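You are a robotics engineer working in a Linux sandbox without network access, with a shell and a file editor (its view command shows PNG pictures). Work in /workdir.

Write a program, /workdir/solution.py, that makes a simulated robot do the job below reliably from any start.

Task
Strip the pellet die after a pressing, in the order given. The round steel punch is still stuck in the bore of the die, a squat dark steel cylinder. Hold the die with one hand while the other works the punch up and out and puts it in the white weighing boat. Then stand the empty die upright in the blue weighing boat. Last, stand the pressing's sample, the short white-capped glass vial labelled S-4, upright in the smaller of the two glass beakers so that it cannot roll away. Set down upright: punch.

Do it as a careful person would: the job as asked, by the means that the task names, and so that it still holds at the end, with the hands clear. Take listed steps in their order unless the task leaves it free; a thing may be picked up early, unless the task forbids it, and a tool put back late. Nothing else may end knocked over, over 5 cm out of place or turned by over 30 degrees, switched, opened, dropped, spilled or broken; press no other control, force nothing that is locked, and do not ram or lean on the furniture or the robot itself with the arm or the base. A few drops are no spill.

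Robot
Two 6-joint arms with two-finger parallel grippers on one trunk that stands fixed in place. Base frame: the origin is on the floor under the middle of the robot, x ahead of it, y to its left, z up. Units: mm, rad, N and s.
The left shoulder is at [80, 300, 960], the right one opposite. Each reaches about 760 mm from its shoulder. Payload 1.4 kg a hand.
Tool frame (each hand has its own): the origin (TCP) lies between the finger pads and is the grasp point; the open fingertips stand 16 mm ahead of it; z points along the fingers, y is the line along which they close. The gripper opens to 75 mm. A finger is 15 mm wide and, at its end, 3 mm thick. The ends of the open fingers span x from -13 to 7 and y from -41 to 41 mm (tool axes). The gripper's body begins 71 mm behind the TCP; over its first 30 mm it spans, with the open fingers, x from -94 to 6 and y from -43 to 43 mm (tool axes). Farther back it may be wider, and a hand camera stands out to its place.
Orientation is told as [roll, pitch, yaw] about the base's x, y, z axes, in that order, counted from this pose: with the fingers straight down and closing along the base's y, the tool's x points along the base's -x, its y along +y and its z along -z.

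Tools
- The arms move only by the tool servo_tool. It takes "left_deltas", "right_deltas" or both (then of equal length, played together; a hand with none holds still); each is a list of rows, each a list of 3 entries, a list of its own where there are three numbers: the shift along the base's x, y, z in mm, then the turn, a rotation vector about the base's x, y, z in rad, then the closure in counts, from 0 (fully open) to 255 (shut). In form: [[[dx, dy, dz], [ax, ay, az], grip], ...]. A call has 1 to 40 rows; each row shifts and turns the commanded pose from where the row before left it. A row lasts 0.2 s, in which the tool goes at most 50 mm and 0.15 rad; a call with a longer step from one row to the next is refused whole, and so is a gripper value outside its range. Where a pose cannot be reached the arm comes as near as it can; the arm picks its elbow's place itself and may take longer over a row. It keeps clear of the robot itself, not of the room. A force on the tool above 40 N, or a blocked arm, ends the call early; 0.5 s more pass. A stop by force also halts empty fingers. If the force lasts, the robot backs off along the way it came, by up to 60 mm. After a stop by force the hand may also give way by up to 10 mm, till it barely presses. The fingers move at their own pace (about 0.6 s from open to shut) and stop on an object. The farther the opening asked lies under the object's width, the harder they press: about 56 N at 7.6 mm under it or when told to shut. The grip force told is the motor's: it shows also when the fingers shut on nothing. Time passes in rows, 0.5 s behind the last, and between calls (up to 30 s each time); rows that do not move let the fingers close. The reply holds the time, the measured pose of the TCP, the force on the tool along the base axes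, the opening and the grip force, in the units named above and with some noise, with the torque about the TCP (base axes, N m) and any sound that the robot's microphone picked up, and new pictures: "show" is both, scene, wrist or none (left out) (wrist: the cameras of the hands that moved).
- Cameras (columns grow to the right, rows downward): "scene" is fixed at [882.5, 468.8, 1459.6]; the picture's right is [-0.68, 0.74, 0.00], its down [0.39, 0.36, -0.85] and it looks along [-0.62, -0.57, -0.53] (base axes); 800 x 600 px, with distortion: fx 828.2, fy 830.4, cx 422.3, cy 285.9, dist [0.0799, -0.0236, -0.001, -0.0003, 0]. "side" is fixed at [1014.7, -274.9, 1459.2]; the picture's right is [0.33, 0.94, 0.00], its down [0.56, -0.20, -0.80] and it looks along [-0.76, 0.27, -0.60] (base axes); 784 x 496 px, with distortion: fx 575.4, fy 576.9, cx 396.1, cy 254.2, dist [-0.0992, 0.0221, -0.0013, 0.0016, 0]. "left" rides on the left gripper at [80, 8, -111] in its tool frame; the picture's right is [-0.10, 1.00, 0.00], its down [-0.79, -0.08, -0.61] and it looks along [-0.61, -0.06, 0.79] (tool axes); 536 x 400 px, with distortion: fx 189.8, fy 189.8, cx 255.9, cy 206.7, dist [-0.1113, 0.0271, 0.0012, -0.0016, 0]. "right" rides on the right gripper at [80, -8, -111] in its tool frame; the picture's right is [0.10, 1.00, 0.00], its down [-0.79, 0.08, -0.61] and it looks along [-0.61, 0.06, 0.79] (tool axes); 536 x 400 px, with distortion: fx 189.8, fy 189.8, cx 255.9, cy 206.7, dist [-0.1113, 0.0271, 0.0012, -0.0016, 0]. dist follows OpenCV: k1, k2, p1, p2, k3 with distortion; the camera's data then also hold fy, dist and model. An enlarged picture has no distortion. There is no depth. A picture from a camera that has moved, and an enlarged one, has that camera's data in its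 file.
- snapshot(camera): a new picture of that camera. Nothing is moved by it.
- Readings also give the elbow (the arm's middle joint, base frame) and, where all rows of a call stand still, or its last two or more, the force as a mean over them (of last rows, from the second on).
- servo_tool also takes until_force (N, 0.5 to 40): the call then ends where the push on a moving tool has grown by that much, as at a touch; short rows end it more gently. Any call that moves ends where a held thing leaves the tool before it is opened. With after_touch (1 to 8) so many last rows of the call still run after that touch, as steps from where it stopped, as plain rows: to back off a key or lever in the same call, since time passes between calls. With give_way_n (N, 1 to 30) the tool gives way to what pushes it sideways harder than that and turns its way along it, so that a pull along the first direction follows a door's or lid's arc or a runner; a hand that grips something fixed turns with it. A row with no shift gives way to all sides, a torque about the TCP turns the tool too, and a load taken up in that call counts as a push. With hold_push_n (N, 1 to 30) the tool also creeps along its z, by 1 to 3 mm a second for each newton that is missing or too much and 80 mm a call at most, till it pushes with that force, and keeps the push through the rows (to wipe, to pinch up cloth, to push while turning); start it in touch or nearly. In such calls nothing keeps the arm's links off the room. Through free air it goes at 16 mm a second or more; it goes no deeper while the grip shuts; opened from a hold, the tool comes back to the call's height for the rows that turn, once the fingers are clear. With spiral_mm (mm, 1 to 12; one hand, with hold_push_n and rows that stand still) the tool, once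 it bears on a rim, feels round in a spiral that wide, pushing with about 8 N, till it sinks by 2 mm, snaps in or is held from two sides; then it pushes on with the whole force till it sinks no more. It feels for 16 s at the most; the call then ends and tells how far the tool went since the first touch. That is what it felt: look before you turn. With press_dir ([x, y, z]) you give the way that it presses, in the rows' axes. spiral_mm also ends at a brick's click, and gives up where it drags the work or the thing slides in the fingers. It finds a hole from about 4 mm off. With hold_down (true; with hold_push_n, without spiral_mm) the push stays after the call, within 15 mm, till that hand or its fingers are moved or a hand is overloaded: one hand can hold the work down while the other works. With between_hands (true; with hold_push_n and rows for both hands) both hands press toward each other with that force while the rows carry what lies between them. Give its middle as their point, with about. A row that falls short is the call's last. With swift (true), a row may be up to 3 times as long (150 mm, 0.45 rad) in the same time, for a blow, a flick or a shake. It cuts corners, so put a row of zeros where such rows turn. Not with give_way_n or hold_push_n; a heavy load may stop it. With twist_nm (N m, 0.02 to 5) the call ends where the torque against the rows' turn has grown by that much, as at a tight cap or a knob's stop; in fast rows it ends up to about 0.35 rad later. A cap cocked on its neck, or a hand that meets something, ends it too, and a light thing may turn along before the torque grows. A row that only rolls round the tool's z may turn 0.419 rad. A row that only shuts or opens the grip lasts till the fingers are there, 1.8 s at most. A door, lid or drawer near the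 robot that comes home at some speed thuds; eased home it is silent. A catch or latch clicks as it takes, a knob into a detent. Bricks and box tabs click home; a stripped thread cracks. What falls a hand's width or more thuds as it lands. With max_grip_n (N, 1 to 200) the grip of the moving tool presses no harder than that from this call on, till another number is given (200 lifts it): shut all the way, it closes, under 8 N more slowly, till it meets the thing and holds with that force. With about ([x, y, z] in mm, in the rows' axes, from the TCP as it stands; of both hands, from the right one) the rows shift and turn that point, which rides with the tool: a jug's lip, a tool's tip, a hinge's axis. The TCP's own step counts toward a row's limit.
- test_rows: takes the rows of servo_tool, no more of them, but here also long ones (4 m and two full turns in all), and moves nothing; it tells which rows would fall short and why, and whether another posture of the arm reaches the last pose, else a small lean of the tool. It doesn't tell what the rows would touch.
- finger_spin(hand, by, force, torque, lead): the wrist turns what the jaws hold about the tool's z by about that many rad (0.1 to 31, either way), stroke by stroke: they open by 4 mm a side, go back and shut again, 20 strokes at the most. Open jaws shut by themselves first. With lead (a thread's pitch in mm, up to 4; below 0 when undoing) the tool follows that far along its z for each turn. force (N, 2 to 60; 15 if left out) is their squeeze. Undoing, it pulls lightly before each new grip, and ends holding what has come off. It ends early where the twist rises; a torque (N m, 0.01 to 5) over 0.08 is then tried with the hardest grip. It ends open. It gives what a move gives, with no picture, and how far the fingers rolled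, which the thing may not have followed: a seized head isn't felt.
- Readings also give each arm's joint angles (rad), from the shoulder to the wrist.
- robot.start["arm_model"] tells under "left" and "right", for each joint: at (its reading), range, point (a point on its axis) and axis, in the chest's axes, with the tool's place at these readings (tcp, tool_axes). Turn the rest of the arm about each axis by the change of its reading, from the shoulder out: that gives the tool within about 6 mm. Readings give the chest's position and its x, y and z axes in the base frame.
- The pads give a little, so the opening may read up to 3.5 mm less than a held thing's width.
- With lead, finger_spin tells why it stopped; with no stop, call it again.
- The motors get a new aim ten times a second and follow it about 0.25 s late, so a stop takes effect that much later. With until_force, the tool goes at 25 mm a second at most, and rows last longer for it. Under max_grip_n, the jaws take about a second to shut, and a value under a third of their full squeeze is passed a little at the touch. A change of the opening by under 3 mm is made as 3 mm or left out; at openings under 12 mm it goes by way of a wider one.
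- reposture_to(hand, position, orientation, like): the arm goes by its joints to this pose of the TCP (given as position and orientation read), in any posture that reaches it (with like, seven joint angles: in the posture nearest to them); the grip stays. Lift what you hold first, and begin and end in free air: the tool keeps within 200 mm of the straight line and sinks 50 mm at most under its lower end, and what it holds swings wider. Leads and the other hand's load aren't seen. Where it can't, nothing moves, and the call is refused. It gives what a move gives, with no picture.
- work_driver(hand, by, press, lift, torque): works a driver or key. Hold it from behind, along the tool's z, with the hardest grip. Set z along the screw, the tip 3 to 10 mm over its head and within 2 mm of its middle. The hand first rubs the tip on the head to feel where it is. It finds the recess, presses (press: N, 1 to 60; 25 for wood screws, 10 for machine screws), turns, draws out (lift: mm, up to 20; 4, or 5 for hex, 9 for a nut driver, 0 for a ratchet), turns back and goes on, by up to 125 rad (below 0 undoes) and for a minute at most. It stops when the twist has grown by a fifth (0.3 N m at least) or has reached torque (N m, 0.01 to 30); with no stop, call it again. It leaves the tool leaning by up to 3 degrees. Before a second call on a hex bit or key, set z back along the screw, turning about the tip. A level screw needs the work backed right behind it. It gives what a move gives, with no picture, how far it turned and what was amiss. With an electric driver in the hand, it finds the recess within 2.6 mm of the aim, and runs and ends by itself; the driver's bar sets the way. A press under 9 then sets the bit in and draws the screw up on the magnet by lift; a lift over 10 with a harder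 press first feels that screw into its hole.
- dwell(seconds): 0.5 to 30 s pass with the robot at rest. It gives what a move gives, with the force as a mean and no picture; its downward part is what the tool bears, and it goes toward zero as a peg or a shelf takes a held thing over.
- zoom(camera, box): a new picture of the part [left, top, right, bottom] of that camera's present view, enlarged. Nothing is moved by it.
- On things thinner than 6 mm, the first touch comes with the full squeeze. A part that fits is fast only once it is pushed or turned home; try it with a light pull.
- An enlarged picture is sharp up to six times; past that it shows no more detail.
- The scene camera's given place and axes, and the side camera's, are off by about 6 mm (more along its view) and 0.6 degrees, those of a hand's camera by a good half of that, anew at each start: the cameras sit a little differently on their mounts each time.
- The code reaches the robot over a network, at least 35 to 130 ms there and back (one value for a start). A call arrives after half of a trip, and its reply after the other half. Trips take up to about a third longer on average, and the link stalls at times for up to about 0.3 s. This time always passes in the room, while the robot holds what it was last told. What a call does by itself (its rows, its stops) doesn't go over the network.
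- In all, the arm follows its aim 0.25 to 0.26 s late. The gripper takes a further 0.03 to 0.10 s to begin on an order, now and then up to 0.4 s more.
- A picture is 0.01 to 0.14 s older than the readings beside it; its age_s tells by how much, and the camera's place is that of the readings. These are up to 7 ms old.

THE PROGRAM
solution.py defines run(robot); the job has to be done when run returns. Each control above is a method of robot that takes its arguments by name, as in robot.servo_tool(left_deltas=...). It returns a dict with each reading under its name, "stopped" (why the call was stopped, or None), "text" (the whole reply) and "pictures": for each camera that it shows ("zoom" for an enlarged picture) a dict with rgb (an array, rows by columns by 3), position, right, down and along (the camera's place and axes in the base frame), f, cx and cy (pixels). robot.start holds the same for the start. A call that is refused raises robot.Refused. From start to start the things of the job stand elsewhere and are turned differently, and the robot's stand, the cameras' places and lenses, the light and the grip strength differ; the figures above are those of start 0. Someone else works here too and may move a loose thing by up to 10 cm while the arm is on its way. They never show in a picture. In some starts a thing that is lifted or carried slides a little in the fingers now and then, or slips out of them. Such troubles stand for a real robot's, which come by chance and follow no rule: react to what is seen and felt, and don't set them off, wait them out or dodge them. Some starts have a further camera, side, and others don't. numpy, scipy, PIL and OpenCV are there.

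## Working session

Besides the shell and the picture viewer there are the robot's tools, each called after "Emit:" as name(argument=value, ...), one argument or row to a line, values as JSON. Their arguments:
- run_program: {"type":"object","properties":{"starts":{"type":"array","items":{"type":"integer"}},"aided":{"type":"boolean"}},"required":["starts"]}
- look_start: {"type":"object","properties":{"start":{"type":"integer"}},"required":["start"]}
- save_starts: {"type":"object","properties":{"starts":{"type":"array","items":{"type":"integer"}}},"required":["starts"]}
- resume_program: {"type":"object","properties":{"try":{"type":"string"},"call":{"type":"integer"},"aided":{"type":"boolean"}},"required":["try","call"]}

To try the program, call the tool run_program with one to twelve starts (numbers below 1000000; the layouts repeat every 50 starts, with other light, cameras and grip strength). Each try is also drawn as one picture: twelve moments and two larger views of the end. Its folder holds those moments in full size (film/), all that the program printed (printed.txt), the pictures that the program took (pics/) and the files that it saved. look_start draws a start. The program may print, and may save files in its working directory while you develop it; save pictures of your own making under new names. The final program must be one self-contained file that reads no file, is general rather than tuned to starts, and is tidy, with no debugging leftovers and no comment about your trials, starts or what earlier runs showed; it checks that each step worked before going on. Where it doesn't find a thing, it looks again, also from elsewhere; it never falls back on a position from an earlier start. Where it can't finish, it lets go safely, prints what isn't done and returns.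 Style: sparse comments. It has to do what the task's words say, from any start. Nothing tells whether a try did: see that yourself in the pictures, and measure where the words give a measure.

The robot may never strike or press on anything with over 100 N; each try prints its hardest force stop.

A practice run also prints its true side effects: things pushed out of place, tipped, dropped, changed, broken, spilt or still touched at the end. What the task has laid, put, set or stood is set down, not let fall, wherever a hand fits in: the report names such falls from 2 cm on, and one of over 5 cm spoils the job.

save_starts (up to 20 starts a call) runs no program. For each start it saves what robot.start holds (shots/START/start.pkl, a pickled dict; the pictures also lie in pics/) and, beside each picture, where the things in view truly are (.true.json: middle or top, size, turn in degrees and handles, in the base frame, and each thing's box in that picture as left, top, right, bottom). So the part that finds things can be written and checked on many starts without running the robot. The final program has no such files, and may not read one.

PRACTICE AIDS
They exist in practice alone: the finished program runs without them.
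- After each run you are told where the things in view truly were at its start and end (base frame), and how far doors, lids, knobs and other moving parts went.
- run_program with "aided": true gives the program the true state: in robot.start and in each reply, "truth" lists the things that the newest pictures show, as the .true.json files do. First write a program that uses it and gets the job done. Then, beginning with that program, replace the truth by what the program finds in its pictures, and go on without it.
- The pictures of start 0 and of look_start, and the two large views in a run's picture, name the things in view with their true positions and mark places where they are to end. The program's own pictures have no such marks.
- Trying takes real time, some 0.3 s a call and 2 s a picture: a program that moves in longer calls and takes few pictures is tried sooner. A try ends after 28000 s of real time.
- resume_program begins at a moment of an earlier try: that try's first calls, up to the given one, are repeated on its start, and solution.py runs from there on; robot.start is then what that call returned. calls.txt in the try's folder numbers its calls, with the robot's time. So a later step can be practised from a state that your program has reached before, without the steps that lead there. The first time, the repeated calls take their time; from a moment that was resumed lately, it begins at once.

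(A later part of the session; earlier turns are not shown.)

```bash
cd /workdir; sed -n '/plan_pull/,$p' runs/011_start2/log.txt | grep -v ' at ' | cut -c1-190 | head -48; tail -1 runs/011_start2/log.txt
```

```text
  4.5 #15 plan_pull [499.9   3.2 860. ] = (0.21 75 -70) 
  4.5 #15 > make_room 0.21
  4.5 #15 plan_pull [499.9   3.2 860. ] = (0.21 75 -70) 
  4.5 #15 plan_pull [519.9   3.2 860. ] = (-0.07 70 -70) 
  4.5 #15 plan_pull [539.9   3.2 860. ] = (-0.05 60 -90) 
  4.5 #15 plan_pull [499.9   3.2 860. ] = (0.21 75 -70) 
 14.7 #17   look[7] right LOADED0 0.62 [502.    5.8 872. ] d [ 2.1  2.6 12. ] tilt 2.5 | true [500.   0. 880.] tilt 0
 16.1 #19   look[8] right LOADED0 0.60 [491.8   4.4 861.2] d [-2.9  2.1  1.2] tilt 0.1 | true [500.   0. 880.] tilt 0
 20.1 #21   look[9] left LOADED0 0.55 [493.    2.6 850.6] d [-6.8 -0.6 -9.4] tilt 5.2 | true [500.   0. 880.] tilt 0
 21.4 #23   look[10] left LOADED0 0.59 [510.4   1.1 860.8] d [ 1.2 -0.   0.8] tilt 0.7 | true [500.   0. 880.] tilt 0
 22.8 #25   look[11] left LOADED0 0.57 [511.5   0.4 860.4] d [0.8 0.1 0.4] tilt 0.3 | true [500.   0. 880.] tilt 0
 28.7 #32 grip left 0 200 = None width 33.0
 29.8 #33   MOVE off right [ 8.7  4.2 12.7] calls 1 q [ 22.7  27.6  97.8   7.2  41.9 -36.6]
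 29.8 #33       dq [  1.5  -3.8 -27.5  -8.7   0.6  -9.6] lag [ 0.9 15.5 25.1 12.4 -3.8 10.8] [1.3, -0.2, 1.6]
 31.7 #36   look[12] right LOADED0 0.53 [490.8   5.4 860.8] d [-1.4  1.8  0.8] tilt 0.1 | true [501.   1. 880.] tilt 0
 36.9 #42   MOVE off right [-5.6  5.6 -2.3] calls 6 q [ 25.9  31.   97.4   5.4  39.9 -33.6]
 36.9 #42       dq [-10.5 -11.2  -4.1   3.6  13.2  -2.2] lag [ 15.3  25.3   3.6 -11.7 -14.    9.5] [1.0, -4.2, 4.1]
 36.9 #42       dq [ -7.    1.6   4.1 -11.1   2.8   2.1] lag [ 22.3  23.7  -0.5  -0.6 -16.8   7.4] [-0.6, -4.9, 3.1]
 36.9 #42       dq [-4.8  3.5 -9.2 19.  -0.1 -1.3] lag [ 27.1  16.9  -5.3  -5.6 -16.7   5. ] [-9.1, -9.0, 0.9]
 36.9 #42       dq [-2.7  2.  -4.2  1.5 -2.4 -1.8] lag [ 29.8   2.2  12.9 -21.1 -14.3   7.8] [8.3, -0.9, 0.5]
 36.9 #42       dq [  8.7   1.7   8.7 -16.8  -5.9   5.9] lag [21.   0.4  4.2 -4.3 -3.6  4.5] [7.4, 0.0, -0.9]
 36.9 #42       dq [15.9  1.1  2.7  3.5 -5.1  2.4] lag [ -2.8  -0.7 -12.5   6.1   6.7  -7.8] [-3.6, -1.8, -1.5]
 36.9 #42 ! strip the right hand doesn't get to its place
 36.9 #42 > recover
 36.9 #42 > let_go left 12
 37.8 #43 grip left 46.00 = None width 45.8
 41.3 #46 > park left right
 45.7 #47 > strip
 45.7 #48   look[13] scene BOAT 0.89 [ 521.3 -106.8  858.4] d [-0.  -0.1 -1.6] tilt 0.4 | true [ 522. -110.  870.] tilt 0
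 45.7 #48 locate blue boat = True 
 45.7 #49   look[14] scene BOAT 0.80 [507.4 115.  861.1] d [0.  0.  1.1] tilt 0.2 | true [507. 112. 870.] tilt 0
 45.7 #49 locate white boat = True 
 45.7 #50   look[15] scene LOADED0 0.75 [500.9   6.4 859.7] d [ 1.1  3.2 -0.3] tilt 0.4 | true [501.   4. 880.] tilt 0
 45.7 #50 locate die = True 
 45.7 #51   look[16] scene BEAKER 0.72 [ 609.5 -239.7  865.1] d [0.2 0.7 5.1] tilt 0.2 | true [ 611. -249.  898.] tilt 0
 45.7 #51 locate small beaker = True 
 45.7 #52   look[17] scene VIAL 0.22 [ 476.6 -202.3  864.5] d [ 15.2 -12.1   4.5] tilt 0.2 | true [ 470. -235.  874.] tilt 94
 45.7 #53   look[18] side VIAL 0.11 [ 466.6 -208.4  864.3] d [  5.2 -18.3   4.3] tilt 0.1 | true [ 470. -235.  874.] tilt 94
 45.7 #55   look[19] scene VIAL 0.26 [ 482.3 -205.8  864.7] d [-0.2 -4.6  4.7] tilt 0.3 | true [ 470. -235.  874.] tilt 94
 45.7 #56   look[20] scene VIAL 0.23 [ 471.2 -227.6  857.4] d [ 0.8  3.6 -2.6] tilt 0.1 | true [ 470. -235.  874.] tilt 94
 45.7 #57   look[21] scene VIAL 0.22 [ 496.  -164.7  858.3] d [-0.4  0.5 -1.7] tilt 0.0 | true [ 470. -235.  874.] tilt 94
 45.7 #58   look[22] scene VIAL 0.29 [ 591.4 -259.6  853. ] d [ 1.   5.6 -7. ] tilt 0.2 | true [ 470. -235.  874.] tilt 94
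 45.7 #60   look[23] side VIAL 0.18 [ 511.9 -188.7  858.7] d [ 1.5  0.5 -1.3] tilt 0.0 | true [ 470. -235.  874.] tilt 94
 45.7 #61   look[24] side VIAL 0.13 [ 477.3 -206.6  868.7] d [-7.1 -5.5  8.7] tilt 0.1 | true [ 470. -235.  874.] tilt 94
 45.7 #62   look[25] side VIAL 0.17 [ 576.4 -215.5  864.6] d [-6.1 -0.4  4.6] tilt 0.1 | true [ 470. -235.  874.] tilt 94
 45.7 #63   look[26] side VIAL 0.13 [556.6 -94.5 861. ] d [-1.9  0.6  1. ] tilt 0.1 | true [ 470. -235.  874.] tilt 94
 45.7 #65   look[27] left VIAL 0.20 [ 570.2 -285.8  854.6] d [-2.2  1.4 -5.4] tilt 1.4 | true [ 470. -235.  874.] tilt 94
 45.7 #66   look[28] left VIAL 0.20 [ 556.  -262.3  861.5] d [-2.4  0.9  1.5] tilt 1.5 | true [ 470. -235.  874.] tilt 94
140.9 #310 end; real 631 {'servo_tool': 259, 'zoom': 266, 'snapshot': 63}
```

View /workdir/runs/011_start2/film.png

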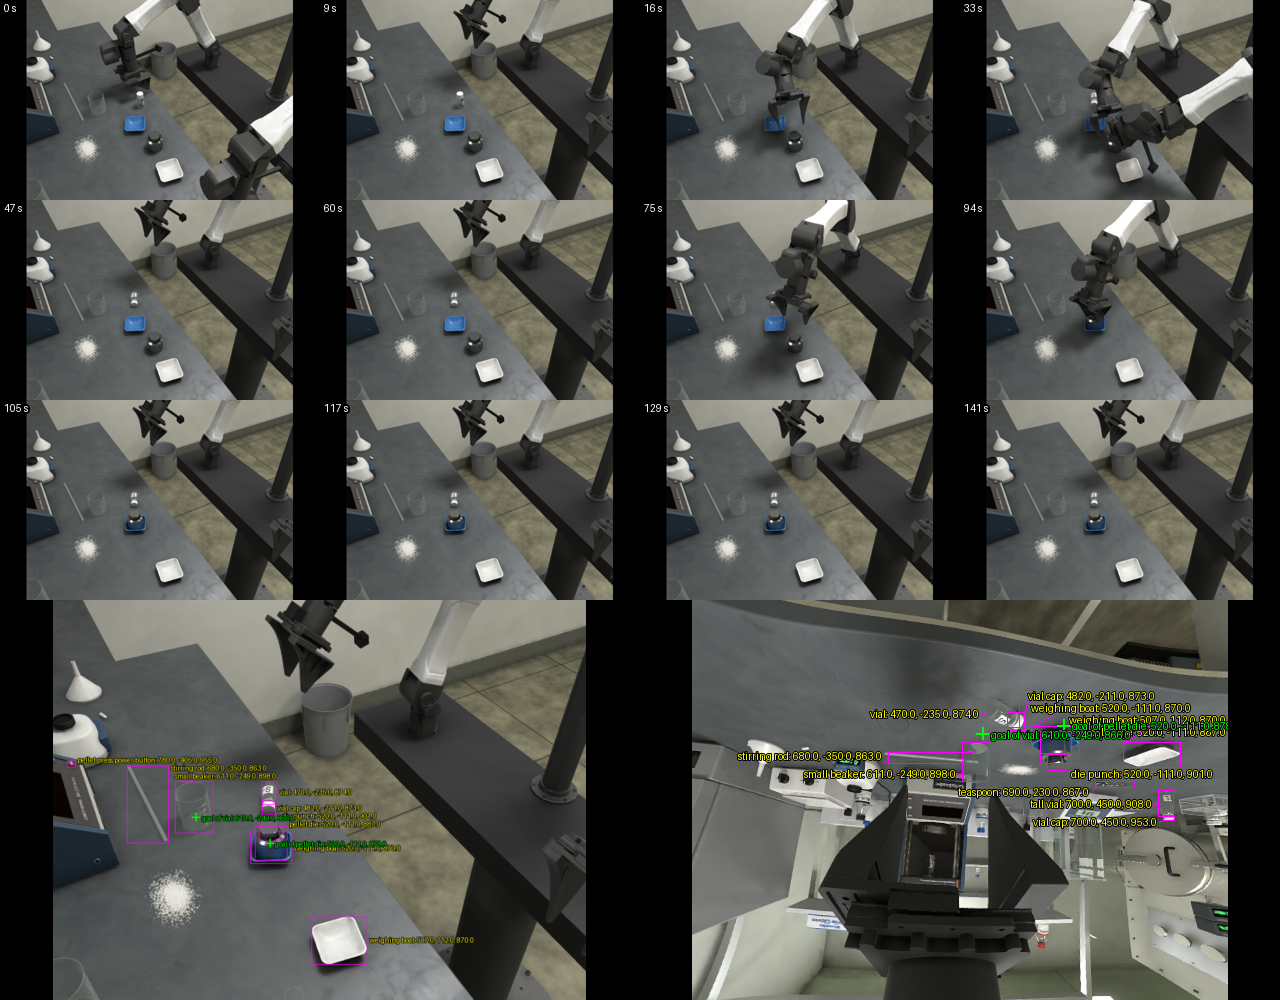

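```bash
cd /workdir; ls; ls runs; wc -l dev/*.py; cat dev/main.py
```

```text
dev
lg
pics
runs
shots
solution.py
start0
003_start0
004_start6
005_start1
005_start11
005_start17
005_start3
006_start1
006_start11
007_start0
008_start0
009_start0
010_start1
011_start17
011_start2
011_start38
   21 dev/an6.py
   38 dev/calib.py
   42 dev/calib2.py
   21 dev/common.py
  105 dev/ctl.py
   65 dev/eye.py
   42 dev/kin.py
   19 dev/kin0.py
   36 dev/kin2.py
   48 dev/lib0.py
  988 dev/main.py
   19 dev/ov.py
    8 dev/rec.py
   19 dev/scan.py
   16 dev/t1.py
   16 dev/t2.py
   29 dev/t3.py
   24 dev/t4.py
   14 dev/t5.py
    7 dev/t6.py
    8 dev/v1.py
   11 dev/v2.py
  248 dev/vis.py
   93 dev/wrap.py
 1937 total
"""Strips a pellet die: punch to the white boat, die to the blue boat, sample vial to the small beaker."""
from collections import namedtuple
from functools import cached_property, partial

import cv2
import numpy as np
from scipy.spatial.transform import Rotation

BENCH = 860.0
AREA = np.array([[270.0, -520.0], [770.0, 520.0]])
UP = np.array([0.0, 0.0, 1.0])

Pose = namedtuple("Pose", "pos rot")
Sighting = namedtuple("Sighting", "pos rot score", defaults=(np.eye(3), 0.0))


class Setback(Exception):
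    """A step went wrong and has to be begun again."""


def turn(vector):
    return Rotation.from_rotvec(vector).as_matrix()


def turn_of(matrix):
    return Rotation.from_matrix(matrix).as_rotvec()


def unit(v):
    return v / np.maximum(np.linalg.norm(v, axis=-1, keepdims=True), 1e-9)


def apart(a, b):
    return float(np.hypot(a[0] - b[0], a[1] - b[1]))


def tilt(rot):
    return float(np.degrees(np.arccos(np.clip(rot[2, 2], -1, 1))))


def on_bench(pos, height=0.0):
    return np.array([pos[0], pos[1], BENCH + height])


# Shapes: outline(eye) gives the visible edges as points and tangents, from the middle of the base.

class Lathe:
    """A thing of revolution; profile and rings are (radius, height) pairs."""
    yaws = np.zeros(1)

    def __init__(self, profile, rings, opaque_from=0.0):
        self.profile, self.rings, self.opaque_from = np.array(profile, float), rings, opaque_from
        self.radius, self.height = self.profile.max(0)
        self.hull = np.array([(r * np.cos(a), r * np.sin(a), z, 0) for r, z in profile for a in np.arange(16) * np.pi / 8])

    def outline(self, eye, pitch=1.5):
        bearing, distance = np.arctan2(eye[1], eye[0]), np.hypot(eye[0], eye[1])
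        points, tangents = [], []
        for r, z in self.rings:
            a = bearing + np.linspace(0, 2 * np.pi, int(2 * np.pi * r / pitch), endpoint=False)
            points.append(np.c_[r * np.cos(a), r * np.sin(a), np.full_like(a, z)])
            tangents.append(np.c_[-np.sin(a), np.cos(a), 0 * a])
        for (r0, z0), (r1, z1) in zip(self.profile, self.profile[1:]):
            if z1 - z0 < 3:
                continue
            slope = (r1 - r0) / (z1 - z0)
            grazing = (r0 + slope * (eye[2] - z0)) / max(distance, 1e-6)
            if abs(grazing) > 0.95:
                continue
            z = np.arange(z0 + pitch / 2, z1, pitch * 0.7)
            r = r0 + slope * (z - z0)
            for a in bearing + np.array([1, -1]) * np.arccos(grazing):
                points.append(np.c_[r * np.cos(a), r * np.sin(a), z])
                tangents.append(np.tile([slope * np.cos(a), slope * np.sin(a), 1], (len(z), 1)))
        points, tangents = np.vstack(points), np.vstack(tangents)
        rays = points[:, None] + np.arange(1.0, 70.0, 1.5)[None, :, None] * unit(eye - points)[:, None]
        wall = np.interp(rays[..., 2], self.profile[:, 1], self.profile[:, 0], left=0, right=0)
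        hidden = ((np.hypot(rays[..., 0], rays[..., 1]) < wall - 0.15) & (rays[..., 2] > self.opaque_from)).any(1)
        return points[~hidden], tangents[~hidden]


class Boat:
    """A square weighing boat, known by the two edges of its rim."""
    radius, height = 44.0, 20.0
    yaws = np.radians(np.arange(0, 90, 6))

    def outline(self, eye, pitch=1.5):
        points, tangents = [], []
        for half, corner, z in ((35.0, 12.2, 19.6), (32.5, 10.4, 20.2)):
            flat = half - corner
            y, a = np.arange(-flat, flat, pitch), np.arange(0, np.pi / 2, pitch / corner)
            p = np.r_[np.c_[np.full_like(y, half), y], flat + corner * np.c_[np.cos(a), np.sin(a)]]
            t = np.r_[np.tile([0, 1], (len(y), 1)), np.c_[-np.sin(a), np.cos(a)]]
            for k in range(4):
                quarter = turn(UP * k * np.pi / 2)
                points.append(np.c_[p, np.full(len(p), z)] @ quarter.T)
                tangents.append(np.c_[t, np.zeros(len(t))] @ quarter.T)
        return np.vstack(points), np.vstack(tangents)


class OpenFingers:
    """The wide open fingers as the hand's camera sees them, in the tool frame."""
    yaws = np.zeros(1)
    corners = np.array([(7, 50.8, -27.7), (6.5, 45.1, -13.7), (5.5, 41, 16.3), (5.5, 38.05, 16.3),
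                        (-6.5, 38.05, 16.3), (-26.5, 38.05, -9.2)])

    def outline(self, eye, pitch=1.0):
        points, tangents = [], []
        for line in (self.corners, self.corners * [1, -1, 1]):
            for a, b in zip(line, line[1:]):
                steps = np.arange(pitch / 2, np.linalg.norm(b - a), pitch)[:, None]
                points.append(a + steps * unit(b - a))
                tangents.append(np.tile(unit(b - a), (len(steps), 1)))
        return np.vstack(points), np.vstack(tangents)


def loaded_die(rise):
    """The die with the punch drawn that far out of it."""
    head = [(14.2, 43.81), (14.2, 50.8 + rise), (17, 50.81 + rise), (17, 58 + rise), (16, 59 + rise)]
    return Lathe(list(DIE.profile) + head, DIE.rings + [(17, 50.81 + rise), (16.8, 58.4 + rise)])


DIE = Lathe([(26, 0), (26, 39.7), (20, 43.8)], [(26, 0), (26, 39.7), (20, 43.8)])
PUNCH = Lathe([(14.2, 0), (14.2, 42.8), (17, 42.81), (17, 50), (16, 51)], [(14.2, 0), (17, 42.81), (16.8, 50.4)])
VIAL = Lathe([(13.5, 1), (13.5, 43), (10, 47), (10, 51), (12.1, 51.01), (12.1, 62), (11, 63)],
             [(13.1, 0.6), (12, 51.01), (11.9, 62.5)], opaque_from=51)
BEAKER = Lathe([(27.05, 1), (27.05, 72), (28, 75.5)], [(26.4, 1.0), (28, 75.5)], opaque_from=99)
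BOAT = Boat()
PUNCH_SEAT = 8.0


# Finding shapes in pictures.

class View:
    """A picture with its camera and its edges."""

    def __init__(self, picture):
        self.rgb = picture["rgb"]
        self.eye = np.array(picture["position"], float)
        self.axes = np.array([picture["right"], picture["down"], picture["along"]], float)
        self.focal = np.array([picture["f"], picture.get("fy", picture["f"])])
        self.centre = np.array([picture["cx"], picture["cy"]]) - 0.5
        self.dist = picture.get("dist")
        self.size = np.array(self.rgb.shape[1::-1])
        self.blurred = {}
        self.hidden = np.zeros(self.rgb.shape[:2], np.uint8)

    def project(self, points):
        q = (points - self.eye) @ self.axes.T
        xy = q[..., :2] / np.maximum(q[..., 2:], 1.0)
        if self.dist is not None:
            k1, k2, p1, p2, _ = self.dist
            x, y = np.clip(xy[..., 0], -3, 3), np.clip(xy[..., 1], -3, 3)
            r2 = x * x + y * y
            gain = 1 + k1 * np.minimum(r2, 3) + k2 * np.minimum(r2, 3) ** 2
            xy = np.stack([x * gain + 2 * p1 * x * y + p2 * (r2 + 2 * x * x),
                           y * gain + 2 * p2 * x * y + p1 * (r2 + 2 * y * y)], -1)
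        return xy * self.focal + self.centre

    def scale(self, point):
        return self.focal[0] / max((point - self.eye) @ self.axes[2], 20.0)

    def shows(self, uv, margin=3):
        column, row = np.moveaxis(np.clip(uv, 0, self.size - 1).astype(int), -1, 0)
        return ((uv >= margin) & (uv < self.size - 1 - margin)).all(-1) & (self.hidden[row, column] == 0)

    def hide(self, points):
        cv2.fillConvexPoly(self.hidden, cv2.convexHull(self.project(points).astype(np.int32)), 1)

    def box(self, point, radius):
        height = np.clip(radius * self.focal[0] / np.linalg.norm(point - self.eye), self.size[1] / 12, self.size[1] / 2 - 1)
        half = height * self.size / self.size[1]
        centre = np.clip(self.project(point), half, self.size - half)
        return [int(round(v)) for v in np.r_[centre - half, centre + half]]

    def colours(self, points):
        uv = self.project(points)
        column, row = uv[self.shows(uv)].astype(int).T
        return self.rgb[row, column].astype(float)

    @cached_property
    def gradient(self):
        image = cv2.GaussianBlur(np.log(self.rgb.astype(np.float32) + 40), (0, 0), 0.9)
        return [cv2.Sobel(image, cv2.CV_32F, 1 - k, k, scale=1 / 8) for k in (0, 1)]

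    @cached_property
    def noise(self):
        gx, gy = self.gradient
        return float(np.sqrt(np.percentile((gx * gx + gy * gy).sum(2), 35))) + 5e-4

    def field(self, blur):
        """Edge direction as a doubled angle, of length near 1 on any clear edge."""
        if not self.blurred:
            gx, gy = self.gradient
            xx, yy, xy = ((a * b).sum(2) for a, b in ((gx, gx), (gy, gy), (gx, gy)))
            self.blurred[0] = np.dstack([xx - yy, 2 * xy]) * ((1 - self.hidden) / (xx + yy + (3 * self.noise) ** 2))[..., None]
        blur = round(max(0.7, blur), 1)
        if blur not in self.blurred:
            self.blurred[blur] = cv2.GaussianBlur(self.blurred[0], (0, 0), blur)
        return self.blurred[blur]

    def trace(self, points, tangents):
        uv = self.project(points)
        t = unit(self.project(points + 0.1 * tangents) - uv)
        return uv, np.stack([-t[..., 1], t[..., 0]], -1)

    def nearest_edges(self, uv, normal, width):
        """Offset along each normal of the likeliest edge, and how clear it is."""
        step = max(0.5, width / 6)
        offsets = np.arange(-15, 16) * step
        along = normal[:, ::-1] * [1, -1]
        line = uv[:, None] + offsets[None, :, None] * normal[:, None]
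        across = beside = 0
        for shift in (-1.5, 0, 1.5):
            grid = (line + shift * along[:, None]).astype(np.float32)
            gx, gy = (cv2.remap(g, grid, None, cv2.INTER_LINEAR) for g in self.gradient)
            across = across + (gx * normal[:, None, :1] + gy * normal[:, None, 1:]) / 3
            beside = beside + (gx * along[:, None, :1] + gy * along[:, None, 1:]) / 3
        g, b = np.linalg.norm(across, axis=2), np.linalg.norm(beside, axis=2)
        clear = (g * g / (g * g + 10 * b * b + (2.5 * self.noise) ** 2))[:, 1:-1]
        before, here, after = g[:, :-2], g[:, 1:-1], g[:, 2:]
        peak = (here >= before) & (here > after)
        rank = peak * clear * here ** 0.25 * np.exp(-0.5 * (offsets[1:-1] / width) ** 2)
        pick = np.arange(len(uv)), rank.argmax(1)
        bend = np.minimum(before[pick] - 2 * here[pick] + after[pick], -1e-9)
        fine = np.clip(0.5 * (before[pick] - after[pick]) / bend, -0.5, 0.5)
        return offsets[1:-1][pick[1]] + fine * step, (peak * clear)[pick]


def refine(view, shape, seed, prior, spread, start=2.5):
    """Fit the outline to the picture's edges; spread holds the prior's six deviations."""
    pos, rot = seed.pos, seed.rot
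    px = view.scale(pos)
    stiffness = np.diag(1 / np.square(spread))
    last = max(0.9, 0.35 * px)
    for width in np.r_[np.geomspace(max(start * px, 1.5 * last), last, 7), last, last]:
        local, tangents = shape.outline(rot.T @ (view.eye - pos))
        arm = local @ rot.T
        uv, normal = view.trace(pos + arm, tangents @ rot.T)
        seen = view.shows(uv)
        if seen.sum() < 20:
            return Sighting(pos, rot)
        arm, uv, normal = arm[seen], uv[seen], normal[seen]
        offset, clear = view.nearest_edges(uv, normal, width)
        slope = np.stack([((view.project(pos + arm + 0.1 * e) - uv) * normal).sum(1) * 10 for e in np.eye(3)], 1)
        jacobian = np.c_[slope, np.cross(arm, slope)]
        lag = np.r_[prior.pos - pos, turn_of(prior.rot @ rot.T)]
        step = np.zeros(6)
        for _ in range(4):
            weight = clear / (1 + ((offset - jacobian @ step) / (0.7 * width)) ** 2) ** 2
            weighted = jacobian.T * weight * 0.3 / width ** 2
            step = np.linalg.solve(weighted @ jacobian + stiffness, weighted @ offset + stiffness @ lag)
        pos, rot = pos + step[:3], turn(step[3:]) @ rot
    fits = clear * np.exp(-0.5 * ((offset - jacobian @ step) / last) ** 2)
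    return Sighting(pos, rot, fits.sum() / max(len(fits), 0.65 * len(local)))


def sweep(view, shape, places, rots, blur):
    """The outline's match at places that lie close together, and the best of the rotations at each."""
    middle = places.mean(0)
    field = view.field(blur * view.scale(middle))
    spots = view.project(places) - view.project(middle)
    scores = []
    for rot in rots:
        local, tangents = shape.outline(rot.T @ (view.eye - middle), pitch=3.5)
        uv, n = view.trace(middle + local @ rot.T, tangents @ rot.T)
        found = cv2.remap(field, (spots[:, None] + uv).astype(np.float32), None, cv2.INTER_LINEAR)
        doubled = np.c_[n[:, 0] ** 2 - n[:, 1] ** 2, 2 * n[:, 0] * n[:, 1]]
        scores.append(found.reshape(len(places), -1) @ doubled.ravel().astype(np.float32) / len(uv))
    return np.max(scores, 0), np.argmax(scores, 0)


def likeliest(view, shape, patches, rots, blur, count, spacing):
    scores, best_rot = map(np.concatenate, zip(*(sweep(view, shape, p, rots, blur) for p in patches)))
    places, order, found = np.vstack(patches), np.argsort(-scores)[:6000], []
    while len(order) and len(found) < count:
        k = order[0]
        found.append(Sighting(places[k], rots[best_rot[k]], scores[k]))
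        order = order[np.linalg.norm(places[order] - places[k], axis=1) > spacing]
    return found


def search(view, shape, prior, spread, reach, depths=(0,), rots=None):
    """The best fit within reach of the prior, across the line of sight."""
    ray = unit(prior.pos - view.eye)
    side = unit(np.cross(ray, view.axes[1]))
    steps = np.arange(-reach, reach + 0.1, 1.5)
    a, b = (m.reshape(-1, 1) for m in np.meshgrid(steps, steps))
    sheets = [prior.pos + a * side + b * np.cross(ray, side) + depth * ray for depth in depths]
    rots = rots or [prior.rot @ turn(UP * yaw) for yaw in shape.yaws]
    fits = [refine(view, shape, seed, Pose(prior.pos, seed.rot), spread)
            for seed in likeliest(view, shape, sheets, rots, 0.8, 4, 5)]
    return max(fits, key=lambda s: s.score)


def scan(view, shape, area, rots, height, count):
    """The likeliest places of the shape in that area of the bench."""
    cell = 2 * int(np.clip(np.linalg.norm(on_bench(area.mean(0)) - view.eye) / 28, 10, 30))
    steps = np.arange(1, cell, 2.0)
    patch = np.stack(np.meshgrid(steps, steps, [BENCH + height]), -1).reshape(-1, 3)
    patches = [patch + [x, y, 0] for x in np.arange(*area[:, 0], cell) for y in np.arange(*area[:, 1], cell)]
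    patches = [p for p in patches if view.shows(view.project(p.mean(0) + UP * shape.height / 2))]
    return likeliest(view, shape, patches, rots, 1.0, count, 25) if patches else []
< truncated lines 352-730 >
...       break
        return best

    def locate(self, thing, cameras=None):
        """Find the thing on the bench: where it was last seen, then round there, then anywhere."""
        cameras = cameras or [*self.fixed, *self.hands]
        looks = [partial(self.hunt, camera, thing, AREA) for camera in cameras]
        if thing.pos is not None:
            looks[:0] = [partial(self.hunt, camera, thing, thing.pos[:2] + [[-140], [140]]) for camera in cameras]
            for camera in self.fixed:
                seen = self.inspect(camera, thing, Sighting(thing.pos), 20)
                if seen:
                    thing.pos = np.r_[seen.pos[:2], thing.pos[2]]
                    return True
        best = None
        for count, look in enumerate(looks, 1):
            best = better(best, look())
            if best and (best.score > SURE or count % len(cameras) == 0):
                thing.pos = on_bench(best.pos)
                self.footings.append(best.pos[:2])
                return True
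        return False

    def survey(self, *things):
        for thing in things:
            if not self.locate(thing):
                raise Setback(f"the {thing.name} isn't to be seen")

    def sight(self, hand, thing, place, reach):
        """Where this hand's camera puts the standing thing; None if it isn't near that place."""
        seen = self.inspect(hand, thing, Sighting(place), reach)
        if seen is None or tilt(seen.rot) > 10:
            return None
        return np.r_[hand.learn(seen, place)[:2], place[2]]

    def check_hold(self, hand):
        """Measure anew how the cargo sits in the fingers."""
        cargo, hold, shape = hand.cargo, hand.hold, hand.held.shape
        view = self.picture(hand, cargo.pos + cargo.rot[:, 2] * shape.height / 2, 48)
        view.eye, view.axes = hand.eye + hand.mount, hand.eye_axes
        seen = refine(view, shape, hold, hold, HELD_SPREAD / [8, 1, 8, 1, 12, 1], 1.5)
        swings = [turn([0, a, 0]) @ hold.rot for a in np.arange(-0.3, 0.31, 0.1)]
        slid = search(view, shape, hold, HELD_SPREAD, 15, (-8, 0, 8), swings)
        if slid.score > seen.score + 0.07:
            seen = slid
        if seen.score > 0.35:
            hand.hold = Pose(seen.pos, seen.rot)

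    # Choosing poses

    def rating(self, hand, poses, opening, obstacles):
        """At most 1; above 0 where all the poses are in reach and the first is clear of the obstacles."""
        ease = min(hand.ease(pose) for pose in poses)
        if ease <= 0:
            return ease - 2
        gap = clearance(placed(hand_spheres(opening), poses[0]), obstacles)
        wrist = joints_for(hand.side, poses[0])[4:]
        return min(ease, gap / 25) - 0.03 * np.abs(wrist).sum()

    def stations(self, grasp):
        """The poses from which the hand looks on its way to the grasp, and the grasp."""
        top = grasp.pos[2] - BENCH
        lean = np.clip((155 - tilt(grasp.rot)) / 30, 0.4, 1)
        return [shifted(grasp, 60 * lean, 120 - top), shifted(grasp, 25 * lean, max(30, 80 - top)), shifted(grasp, 4, 10), grasp]

    def pick_rating(self, hand, thing, grip, heading, lean):
        poses = self.stations(grip.pose(thing.pos, heading, lean))[::-1]
        return self.rating(hand, poses, grip.opening, [other for other in self.obstacles() if apart(other.pos, thing.pos) > 25])

    def place_rating(self, hand, vessel, thing, pose):
        poses = [pose, shifted(pose, 0, vessel.shape.height + 10)]
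        return self.rating(hand, poses, 2 * thing.shape.radius + 8, self.obstacles(vessel, thing))

    def plan_transfer(self, thing, vessel, grip):
        options = []
        for hand in self.hands:
            for lean in grip.leans:
                pick, heading = max((self.pick_rating(hand, thing, grip, h, lean), h) for h in HEADINGS[::2])
                place = max(self.place_rating(hand, vessel, thing, grip.pose(vessel.pos, h, lean)) for h in HEADINGS[::2])
                rating = min(pick, place, 0.75) + 0.02 * (pick + place) - 0.012 * (lean - grip.leans[0])
                options.append((rating, hand.name, heading, lean))
        rating, name, heading, lean = max(options)
        if rating < -1.5:
            raise Setback(f"no hand reaches both the {thing.name} and the {vessel.name}")
        return getattr(self, name), heading, lean

    def plan_pull(self, base):
        """How well the two hands fit round the die at that place, and their headings."""
        choices = []
        for hand, grip, rise in ((self.right, HOLD_DIE, 0), (self.left, PULL_PUNCH, 50)):
            options = []
            for heading in HEADINGS[HEADINGS * hand.side <= 0]:
                grasp = grip.pose(base, heading, grip.leans[0])
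                poses = [shifted(grasp, 10), grasp, shifted(grasp, 0, rise), self.stations(grasp)[0]]
                rating = self.rating(hand, poses, grip.opening, self.obstacles(self.die))
                if rating > 0:
                    opening = grip.opening if hand is self.right else grip.width
                    options.append((rating, heading, placed(hand_spheres(opening), grasp)))
            choices.append(options)
        pairs = [(min(a, b, gap_between(s, t) / 10) + 0.002 * (h - k - 180), h, k)
                 for a, h, s in choices[0] for b, k, t in choices[1] if 130 <= h - k <= 180]
        return max(pairs, default=(-1, 0, 0))

    def free_spots(self, thing, near):
        """Clear places, nearest first, within the part of the bench that things were seen to stand on."""
        known = cv2.convexHull(np.array(self.footings, np.float32))
        spots = [on_bench(near[:2] + [x, y]) for x in range(-200, 201, 20) for y in range(-200, 201, 20)]
        spots = [spot for spot in spots if cv2.pointPolygonTest(known, tuple(spot[:2]), True) > -5 and all(
            apart(spot, other.pos) > thing.shape.radius + other.shape.radius + 30 for other in self.obstacles(thing))]
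        return sorted(spots, key=lambda spot: apart(spot, near))

    # Handling

    def approach(self, hand, thing, grip, heading, lean, place, stages):
        """Go through those stations, looking at each; returns the thing's place as this hand sees it."""
        for stage in stages:
            station = self.stations(grip.pose(place, heading, lean))[stage]
            if stage == 0:
                hand.opening = grip.opening
                self.move({hand: self.route(hand, station, 35)}, 45, within=6)
            else:
                self.move({hand: [station]}, (0, 20, 12, 6)[stage], within=(0, 3, 2.5, 1.3)[stage])
            if stage < 3:
                seen = self.sight(hand, thing, place, (36, 15, 9)[stage])
                if seen is None or apart(seen, place) > (35, 12, 8)[stage]:
                    raise Setback(f"the {thing.name} isn't where it was")
                place = seen
        return place

    def close_on(self, hand, thing, grip, where):
        self.grip(hand, 0, grip.force)
        if abs(hand.width - grip.width + 1) > 4:
            raise Setback(f"the fingers missed the {thing.name}")
        hand.take(thing, where)

    def weigh(self, hand, bias):
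        hand.load = float(np.clip(hand.bearing(bias), 0, 9))

    def pick(self, hand, thing, grip, heading, lean):
        place = self.approach(hand, thing, grip, heading, lean, thing.pos, range(4))
        bias, grasp = hand.bias, hand.pose
        self.close_on(hand, thing, grip, Sighting(place))
        self.move({hand: [shifted(grasp, 0, 14)]}, 7, within=3)
        self.weigh(hand, bias)
        self.check_hold(hand)

    def set_down(self, hand, landing, gap):
        """Lower the cargo until it bears on what is under it, and let go."""
        self.move({hand: [shifted(landing, 0, 5)]}, 8, within=1.3)
        self.play({hand: hand.rows([shifted(landing, 0, -1)], 1.5, load=-0.6)})
        if hand.pose.pos[2] - landing.pos[2] > 6:
            raise Setback(f"the {hand.held.name} doesn't go all the way down")
        hand.held.pos = (hand.pose.pos + hand.pose.rot @ hand.hold.pos) * [1, 1, 0] + (landing.pos + landing.rot @ hand.hold.pos) * UP
        self.let_go(hand, gap)

    def let_go(self, hand, gap):
        hand.held, here = None, hand.pose
        self.grip(hand, min(hand.width + gap + 1, OPEN))
        hand.load = 0.0
        self.move({hand: [shifted(here, 0, 50)]}, 12)

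    def put(self, hand, vessel):
        """Stand the cargo in the vessel."""
        thing, rim = hand.held, vessel.shape.height

        def over(place, height):
            pose = hand.standing(on_bench(place, height), heading)
            if vessel is self.beaker:
                pose = shifted(pose, -np.clip(0.42 * (161 - tilt(pose.rot)) - LIFT_VIAL.past, 0, 9))
            return pose

        for _ in range(4):
            rating, heading = max((self.place_rating(hand, vessel, thing, hand.standing(vessel.pos, h)), h) for h in HEADINGS)
            if rating < -1.5:
                raise Setback(f"the {vessel.name} is out of this hand's reach")
            self.move({hand: self.route(hand, shifted(over(vessel.pos, rim + 16), 20), 20)}, 25, within=4)
            place = self.sight(hand, vessel, vessel.pos, 30)
            if place is not None:
                break
            self.survey(vessel)
        else:
            raise Setback(f"the {vessel.name} isn't where it was")
        for height in (rim + 8, 22) if rim > 40 else (rim + 6,):
            self.check_hold(hand)
            self.move({hand: [over(place, height)]}, 12, within=2)
            place = self.sight(hand, vessel, place, 9)
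            if place is None:
                raise Setback(f"the {vessel.name} isn't where it was")
        vessel.pos = place
        self.check_hold(hand)
        self.set_down(hand, over(place, vessel.floor), 4 if vessel is self.beaker else 12)

    def put_aside(self, hand, spots):
        """Stand the cargo on the first of those spots that the hand gets to."""
        thing = hand.held
        for spot in spots:
            rating, heading = max((self.rating(hand, [hand.standing(spot + UP * z, h) for z in (0, 30)], hand.width + 12,
                                               self.obstacles()), h) for h in HEADINGS[::2])
            if rating > 0.4:
                self.move({hand: self.route(hand, hand.standing(spot + 15 * UP, heading), 20)}, 25, within=3)
                self.check_hold(hand)
                self.set_down(hand, hand.standing(spot, heading), 12)
                return
        raise Setback(f"there is no free place for the {thing.name}")

    def pull(self, bias):
        """Draw the punch straight up while the other hand presses the die to the bench."""
        puller, holder = self.left, self.right
        start, steady, steady_bias, force = puller.pose, holder.pose, holder.bias, 3.0
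        for _ in range(40):
            rise = puller.pose.pos[2] - start.pos[2]
            if rise > 42:
                return
            puller.load = force = min(force, 30.0)
            self.play({puller: puller.rows([shifted(start, 0, rise + 6)], 3, bias=bias),
                       holder: holder.rows([steady], load=-max(force, 4.0), bias=steady_bias)})
            force = puller.bearing(bias)
        raise Setback("the punch won't come out")

    # The steps of the job

    def make_room(self, rating):
        """Move the die to where both hands get at it, if there is a better place."""
        die, spots = self.die, []
        for spot in self.free_spots(die, die.pos)[:60]:
            spots.append((self.plan_pull(spot)[0] - apart(spot, die.pos) / 2000, spot))
            if spots[-1][0] > 0.8:
                break
        better_rating, spot = max(spots, key=lambda s: s[0], default=(-1, None))
        if better_rating > rating + 0.15:
            target = Thing("free place", BOAT)
            target.pos = spot
            hand, heading, lean = self.plan_transfer(die, target, LIFT_DIE)
            self.pick(hand, die, LIFT_DIE, heading, lean)
            self.put_aside(hand, [spot])
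            self.park(hand)
            self.survey(die)

    def strip(self):
        puller, holder, die = self.left, self.right, self.die
        self.survey(self.blue, self.white, die, self.beaker, self.vial)
        rating, hold_heading, pull_heading = self.plan_pull(die.pos)
        if rating < 0.5:
            self.make_room(rating)
            rating, hold_heading, pull_heading = self.plan_pull(die.pos)
        if rating < 0:
            raise Setback("the hands don't fit round the die")
        hold = holder, die, HOLD_DIE, hold_heading, HOLD_DIE.leans[0]
        pull = puller, die, PULL_PUNCH, pull_heading, PULL_PUNCH.leans[0]
        held_at = self.approach(*hold, die.pos, (0, 1))
        pulled_at = self.approach(*pull, die.pos, range(4))
        bias = puller.bias
        self.close_on(puller, self.punch, PULL_PUNCH, Sighting(pulled_at + UP * PUNCH_SEAT))
        self.move({holder: [shifted(HOLD_DIE.pose(held_at, *hold[3:]), 20, 10)]}, 15)
        die.pos = self.approach(*hold, held_at, (2, 3))
        self.close_on(holder, die, HOLD_DIE, Sighting(die.pos))
        start = puller.pose
        self.pull(bias)
        die.shape = DIE
        self.move({puller: [shifted(start, 0, 52)]}, 10, within=3)
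        self.weigh(puller, bias)
        self.move({puller: [shifted(start, 45, 52)]}, 15)
        self.check_hold(puller)
        self.put(puller, self.white)
        self.play({holder: holder.rows([holder.pose], load=0.0)})
        self.let_go(holder, 22)
        self.park(*self.hands)

    def transfer(self, thing, vessel, grip):
        self.survey(thing, vessel)
        hand, heading, lean = self.plan_transfer(thing, vessel, grip)
        self.pick(hand, thing, grip, heading, lean)
        self.put(hand, vessel)
        self.park(hand)

    def recover(self):
        """Set down what is held, let go and draw back."""
        for hand in self.hands:
            if hand.held and hand.cargo.pos[2] > BENCH + 10 and self.die.shape is DIE:
                self.put_aside(hand, self.free_spots(hand.held, hand.cargo.pos))
        for hand in self.hands:
            hand.load = 0.0
            if hand.opening == 0:
                self.let_go(hand, 12 if hand.held else 40)
            self.move({hand: [shifted(hand.pose, 15, 20)]}, 15)
        self.park(*self.hands)

    def work(self):
        self.move({hand: [shifted(hand.pose, 0, 100), hand.home] for hand in self.hands}, 45)
        for hand in self.hands:
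            self.calibrate(hand)
        for step in (self.strip, partial(self.transfer, self.die, self.blue, LIFT_DIE),
                     partial(self.transfer, self.vial, self.beaker, LIFT_VIAL)):
            for _ in range(3):
                try:
                    step()
                    break
                except Setback as setback:
                    print("Trying again:", setback)
                    self.recover()


def run(robot):
    try:
        Job(robot).work()
    except Setback as setback:
        print("Not done:", setback)
```

```bash
cd /workdir; cat dev/wrap.py; cat lg; cat dev/rec.py; cat dev/common.py; cat dev/t5.py
```

```text
import sys, pickle, time, traceback, functools
import main
from main import *
from common import save, sheet
np.set_printoptions(precision=1,suppress=True,linewidth=200)
LOG=open('log.txt','w'); IMS=[]; S=dict(clock=0,truth=None,ctx='',n=0); REC=[]
def P(*a): print('%5.1f #%d'%(S['clock'],S['n']),*a,file=LOG,flush=True)
def overlay(view,shape,s,text):
    im=(255*(view.rgb/255.)**.75).astype(np.uint8)
    local,_=shape.outline(s.rot.T@(view.eye-s.pos),pitch=2.5)
    for u in view.project(s.pos+local@s.rot.T): cv2.circle(im,(int(round(u[0])),int(round(u[1]))),1,(255,0,0),-1)
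    im=cv2.resize(im,(400,300),interpolation=cv2.INTER_AREA)
    cv2.putText(im,text,(4,16),0,0.5,(255,255,0),2); return im
def shape_name(shape):
    for k in ('DIE','PUNCH','VIAL','BEAKER','BOAT'):
        if shape is getattr(main,k): return k
    return type(shape).__name__ if not isinstance(shape,Lathe) else 'LOADED%d'%(shape.height-59)
_search=main.search
def search(view,shape,prior,spread,reach,*a,**k):
    s=_search(view,shape,prior,spread,reach,*a,**k); name=shape_name(shape)
    kind='held' if spread is main.HELD_SPREAD else 'look'
    P(f'  {kind}[{len(IMS)}]',S['cam'],name,'%.2f'%s.score,s.pos,'d',s.pos-prior.pos,'tilt %.1f'%tilt(s.rot),truth_of(name,s))
    IMS.append(overlay(view,shape,s,f'{len(IMS)} {S["cam"]} {kind} {name} {s.score:.2f}'))
    REC.append(dict(name=name,kind=kind,cam=S['cam'],jpg=cv2.imencode('.png',view.rgb)[1],geo=(view.eye,view.axes,view.focal,view.centre),prior=tuple(prior),reach=reach,s=tuple(s),truth=S['truth']))
    S['best']=s
    return s
main.search=search
def truth_of(name,s):
    key={'DIE':'pellet die','PUNCH':'die punch','VIAL':'vial','BEAKER':'small beaker','BOAT':'weighing boat'}.get(name,'pellet die' if name[:4]=='LOAD' else None)
    c=[t for t in S['truth'] or [] if t['name']==key]
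    if not c: return ''
    t=min(c,key=lambda t:apart(t['centre'],s.pos)); return f"| true {np.array(t['centre'])} tilt {t.get('tilt')}"
class Spy:
    def __init__(s,robot): s.r=robot; s.start=robot.start; s.Refused=robot.Refused
    def __getattr__(s,k):
        f=getattr(s.r,k)
        def call(**a):
            t=time.time(); r=f(**a); S['n']+=1; S[k]=S.get(k,0)+time.time()-t; S['r']=r
            if r.get('clock'): S['clock']=r['clock']
            if 'camera' in a: S['cam']=a['camera']; S['truth']=r.get('truth')
            if r.get('stopped'): P('STOPPED',r['stopped'])
            if k=='servo_tool' and 'sound' in r['text'].lower(): P('TEXT',[l for l in r['text'].split('\n') if 'sound' in l.lower()])
            return r
        return call
def show(v):
    if isinstance(v,(Hand,Thing)): return v.name
    if isinstance(v,Grip): return ''
    if isinstance(v,(Pose,Sighting)): return str(v.pos)
    if isinstance(v,float): return '%.2f'%v
    if isinstance(v,(tuple,list)): return '('+' '.join(map(show,v))+')'
    return str(v)
def trace(name,before=False,after=None):
    f=getattr(Job,name,None)
    if f is None: return
    def g(self,*a,**k):
        if before: P('>',name,*[show(x) for x in a if not isinstance(x,(np.ndarray,list))])
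        try: r=f(self,*a,**k)
        except Setback as e:
            if before: P('!',name,e)
            raise
        if not before: P(name,*map(show,a),'=',show(r),after(self,*a) if after else '')
        return r
    setattr(Job,name,g)
for n in ('put_aside','strip','transfer','pick','put','pull','let_go','park','recover','make_room','set_down','raise_up','verify'): trace(n,True)
for n in ('locate','plan_pull','plan_transfer'): trace(n)
trace('grip',after=lambda j,h,*a:f'width {h.width}')
trace('weigh',after=lambda j,h,*a:f'load {h.load:.1f}')
trace('calibrate',after=lambda j,h:h.mount)
trace('check_hold',after=lambda j,h:f'hold {h.hold.pos} swing {np.degrees(np.arctan2(h.hold.rot[0,2],-h.hold.rot[2,2])):.1f} side {np.degrees(h.hold.rot[1,2]):.1f} w {h.width}')
_move=Job.move
def move(self,paths,step=30.0,within=None):
    n=S['n']; S['hist']=[]
    try: _move(self,paths,step,within)
    finally:
      for h,p in paths.items():
        e=h.pose.pos-p[-1].pos
        if np.linalg.norm(e)>(within*1.5 if within else 15):
            P('  MOVE off',h.name,e,'calls',S['n']-n,'q',np.degrees(h.read))
            qt=joints_for(h.side,p[-1])-h.error
            for x in S['hist'][-6:]: P('      dq',(x[h][0]-qt)*1000,'lag',(x[h][1]-x[h][0])*1000,x[h][2])
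Job.move=move
_play=Job.play
def play(self,rows,**o):
    _play(self,rows,**o); S.setdefault('hist',[]).append({h:(h.read,h.aim,S['r'][h.name+'_force']) for h in self.hands})
    if S.get('verbose') or sys._getframe(1).f_code.co_name in('pull','put','set_down'): P('   at',*[f'{h.name} {h.pose.pos} tilt {180-tilt(h.pose.rot):.1f} load {h.load:.1f}' for h in rows])
Job.play=play
def run(robot):
    t=time.time()
    try: main.run(Spy(robot))
    finally:
        P('end; real',round(time.time()-t),{k:round(S.get(k,0)) for k in ('servo_tool','zoom','snapshot')})
        for k in range(0,len(IMS),20): cv2.imwrite(f'looks{k//20}.jpg',cv2.cvtColor(sheet(IMS[k:k+20],5),cv2.COLOR_RGB2BGR))
        pickle.dump(REC,open('rec.pkl','wb'))
#!/bin/bash
# compact log view
cd /workdir/runs; for d in "$@"; do echo "== $d"; grep -vE ' at (left|right)|locate .* = True|> park|grip |calibrate|OpenFingers|look\[|held\[|> let_go|> set_down|weigh' $d/log.txt | cut -c1-170; done
from main import *
from common import save,sheet
import pickle
np.set_printoptions(precision=1,suppress=True,linewidth=200)
def recs(run): return pickle.load(open(f'/workdir/runs/{run}/rec.pkl','rb'))
def view_of(r):
    eye,axes,f,c=r['geo']
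    return View(dict(rgb=cv2.imdecode(r['jpg'],1),position=eye,right=axes[0],down=axes[1],along=axes[2],f=f[0],fy=f[1],cx=c[0]+.5,cy=c[1]+.5))
import pickle, json, glob, os, numpy as np, cv2
def load(s):
    return pickle.load(open(f'/workdir/shots/{s}/start.pkl','rb'))
def truth(s,cam='scene'):
    return json.load(open(f'/workdir/shots/{s}/pics/000_{cam}.true.json'))['things']
def save(name,rgb): cv2.imwrite(name,cv2.cvtColor(np.ascontiguousarray(rgb),cv2.COLOR_RGB2BGR))
def sheet(ims,cols):
    h=max(i.shape[0] for i in ims); w=max(i.shape[1] for i in ims)
    rows=(len(ims)+cols-1)//cols
    out=np.zeros((rows*h,cols*w,3),np.uint8)
    for k,i in enumerate(ims):
        out[k//cols*h:k//cols*h+i.shape[0],k%cols*w:k%cols*w+i.shape[1]]=i
    return out
def layout(s):
    t=truth(s); o={}
    b=[x for x in t if x['name']=='weighing boat']
    o['white'],o['blue']=b[0],b[1]
    for n,k in (('pellet die','die'),('die punch','punch'),('small beaker','beaker')):
        o[k]=[x for x in t if x['name']==n][0]
    o['vial']=[x for x in t if x['name']=='vial'][0]
    return o
from main import *
from common import load,layout
import time
class R: pass
for s in range(40):
    r=R(); r.start=load(s); j=Job(r); lay=layout(s); t=time.time()
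    for k in ('die','white','blue','vial','beaker'): getattr(j,k).pos=on_bench(lay[k]['centre'])
    a=j.plan_pull(j.die.pos)
    g=gap_between(placed(hand_spheres(75),HOLD_DIE.pose(j.die.pos,a[1],57)),placed(hand_spheres(34),PULL_PUNCH.pose(j.die.pos,a[2],63)))
    w=max((j.place_rating(j.left,j.white,j.punch,PULL_PUNCH.pose(j.white.pos-8*UP,h,63)),h) for h in HEADINGS)
    j.die.shape=DIE
    b=j.plan_transfer(j.die,j.blue,LIFT_DIE); j.die.pos=j.blue.pos
    c=j.plan_transfer(j.vial,j.beaker,LIFT_VIAL)
    print(s,lay['die']['centre'][:2],'pull %.2f %d %d gap %.1f'%(*a,g),'white %.2f %d'%w,'| die',b[0].name,'%d %d %.2f'%b[1:],'| vial',c[0].name,'%d %d %.2f'%c[1:],round(time.time()-t,1))
```

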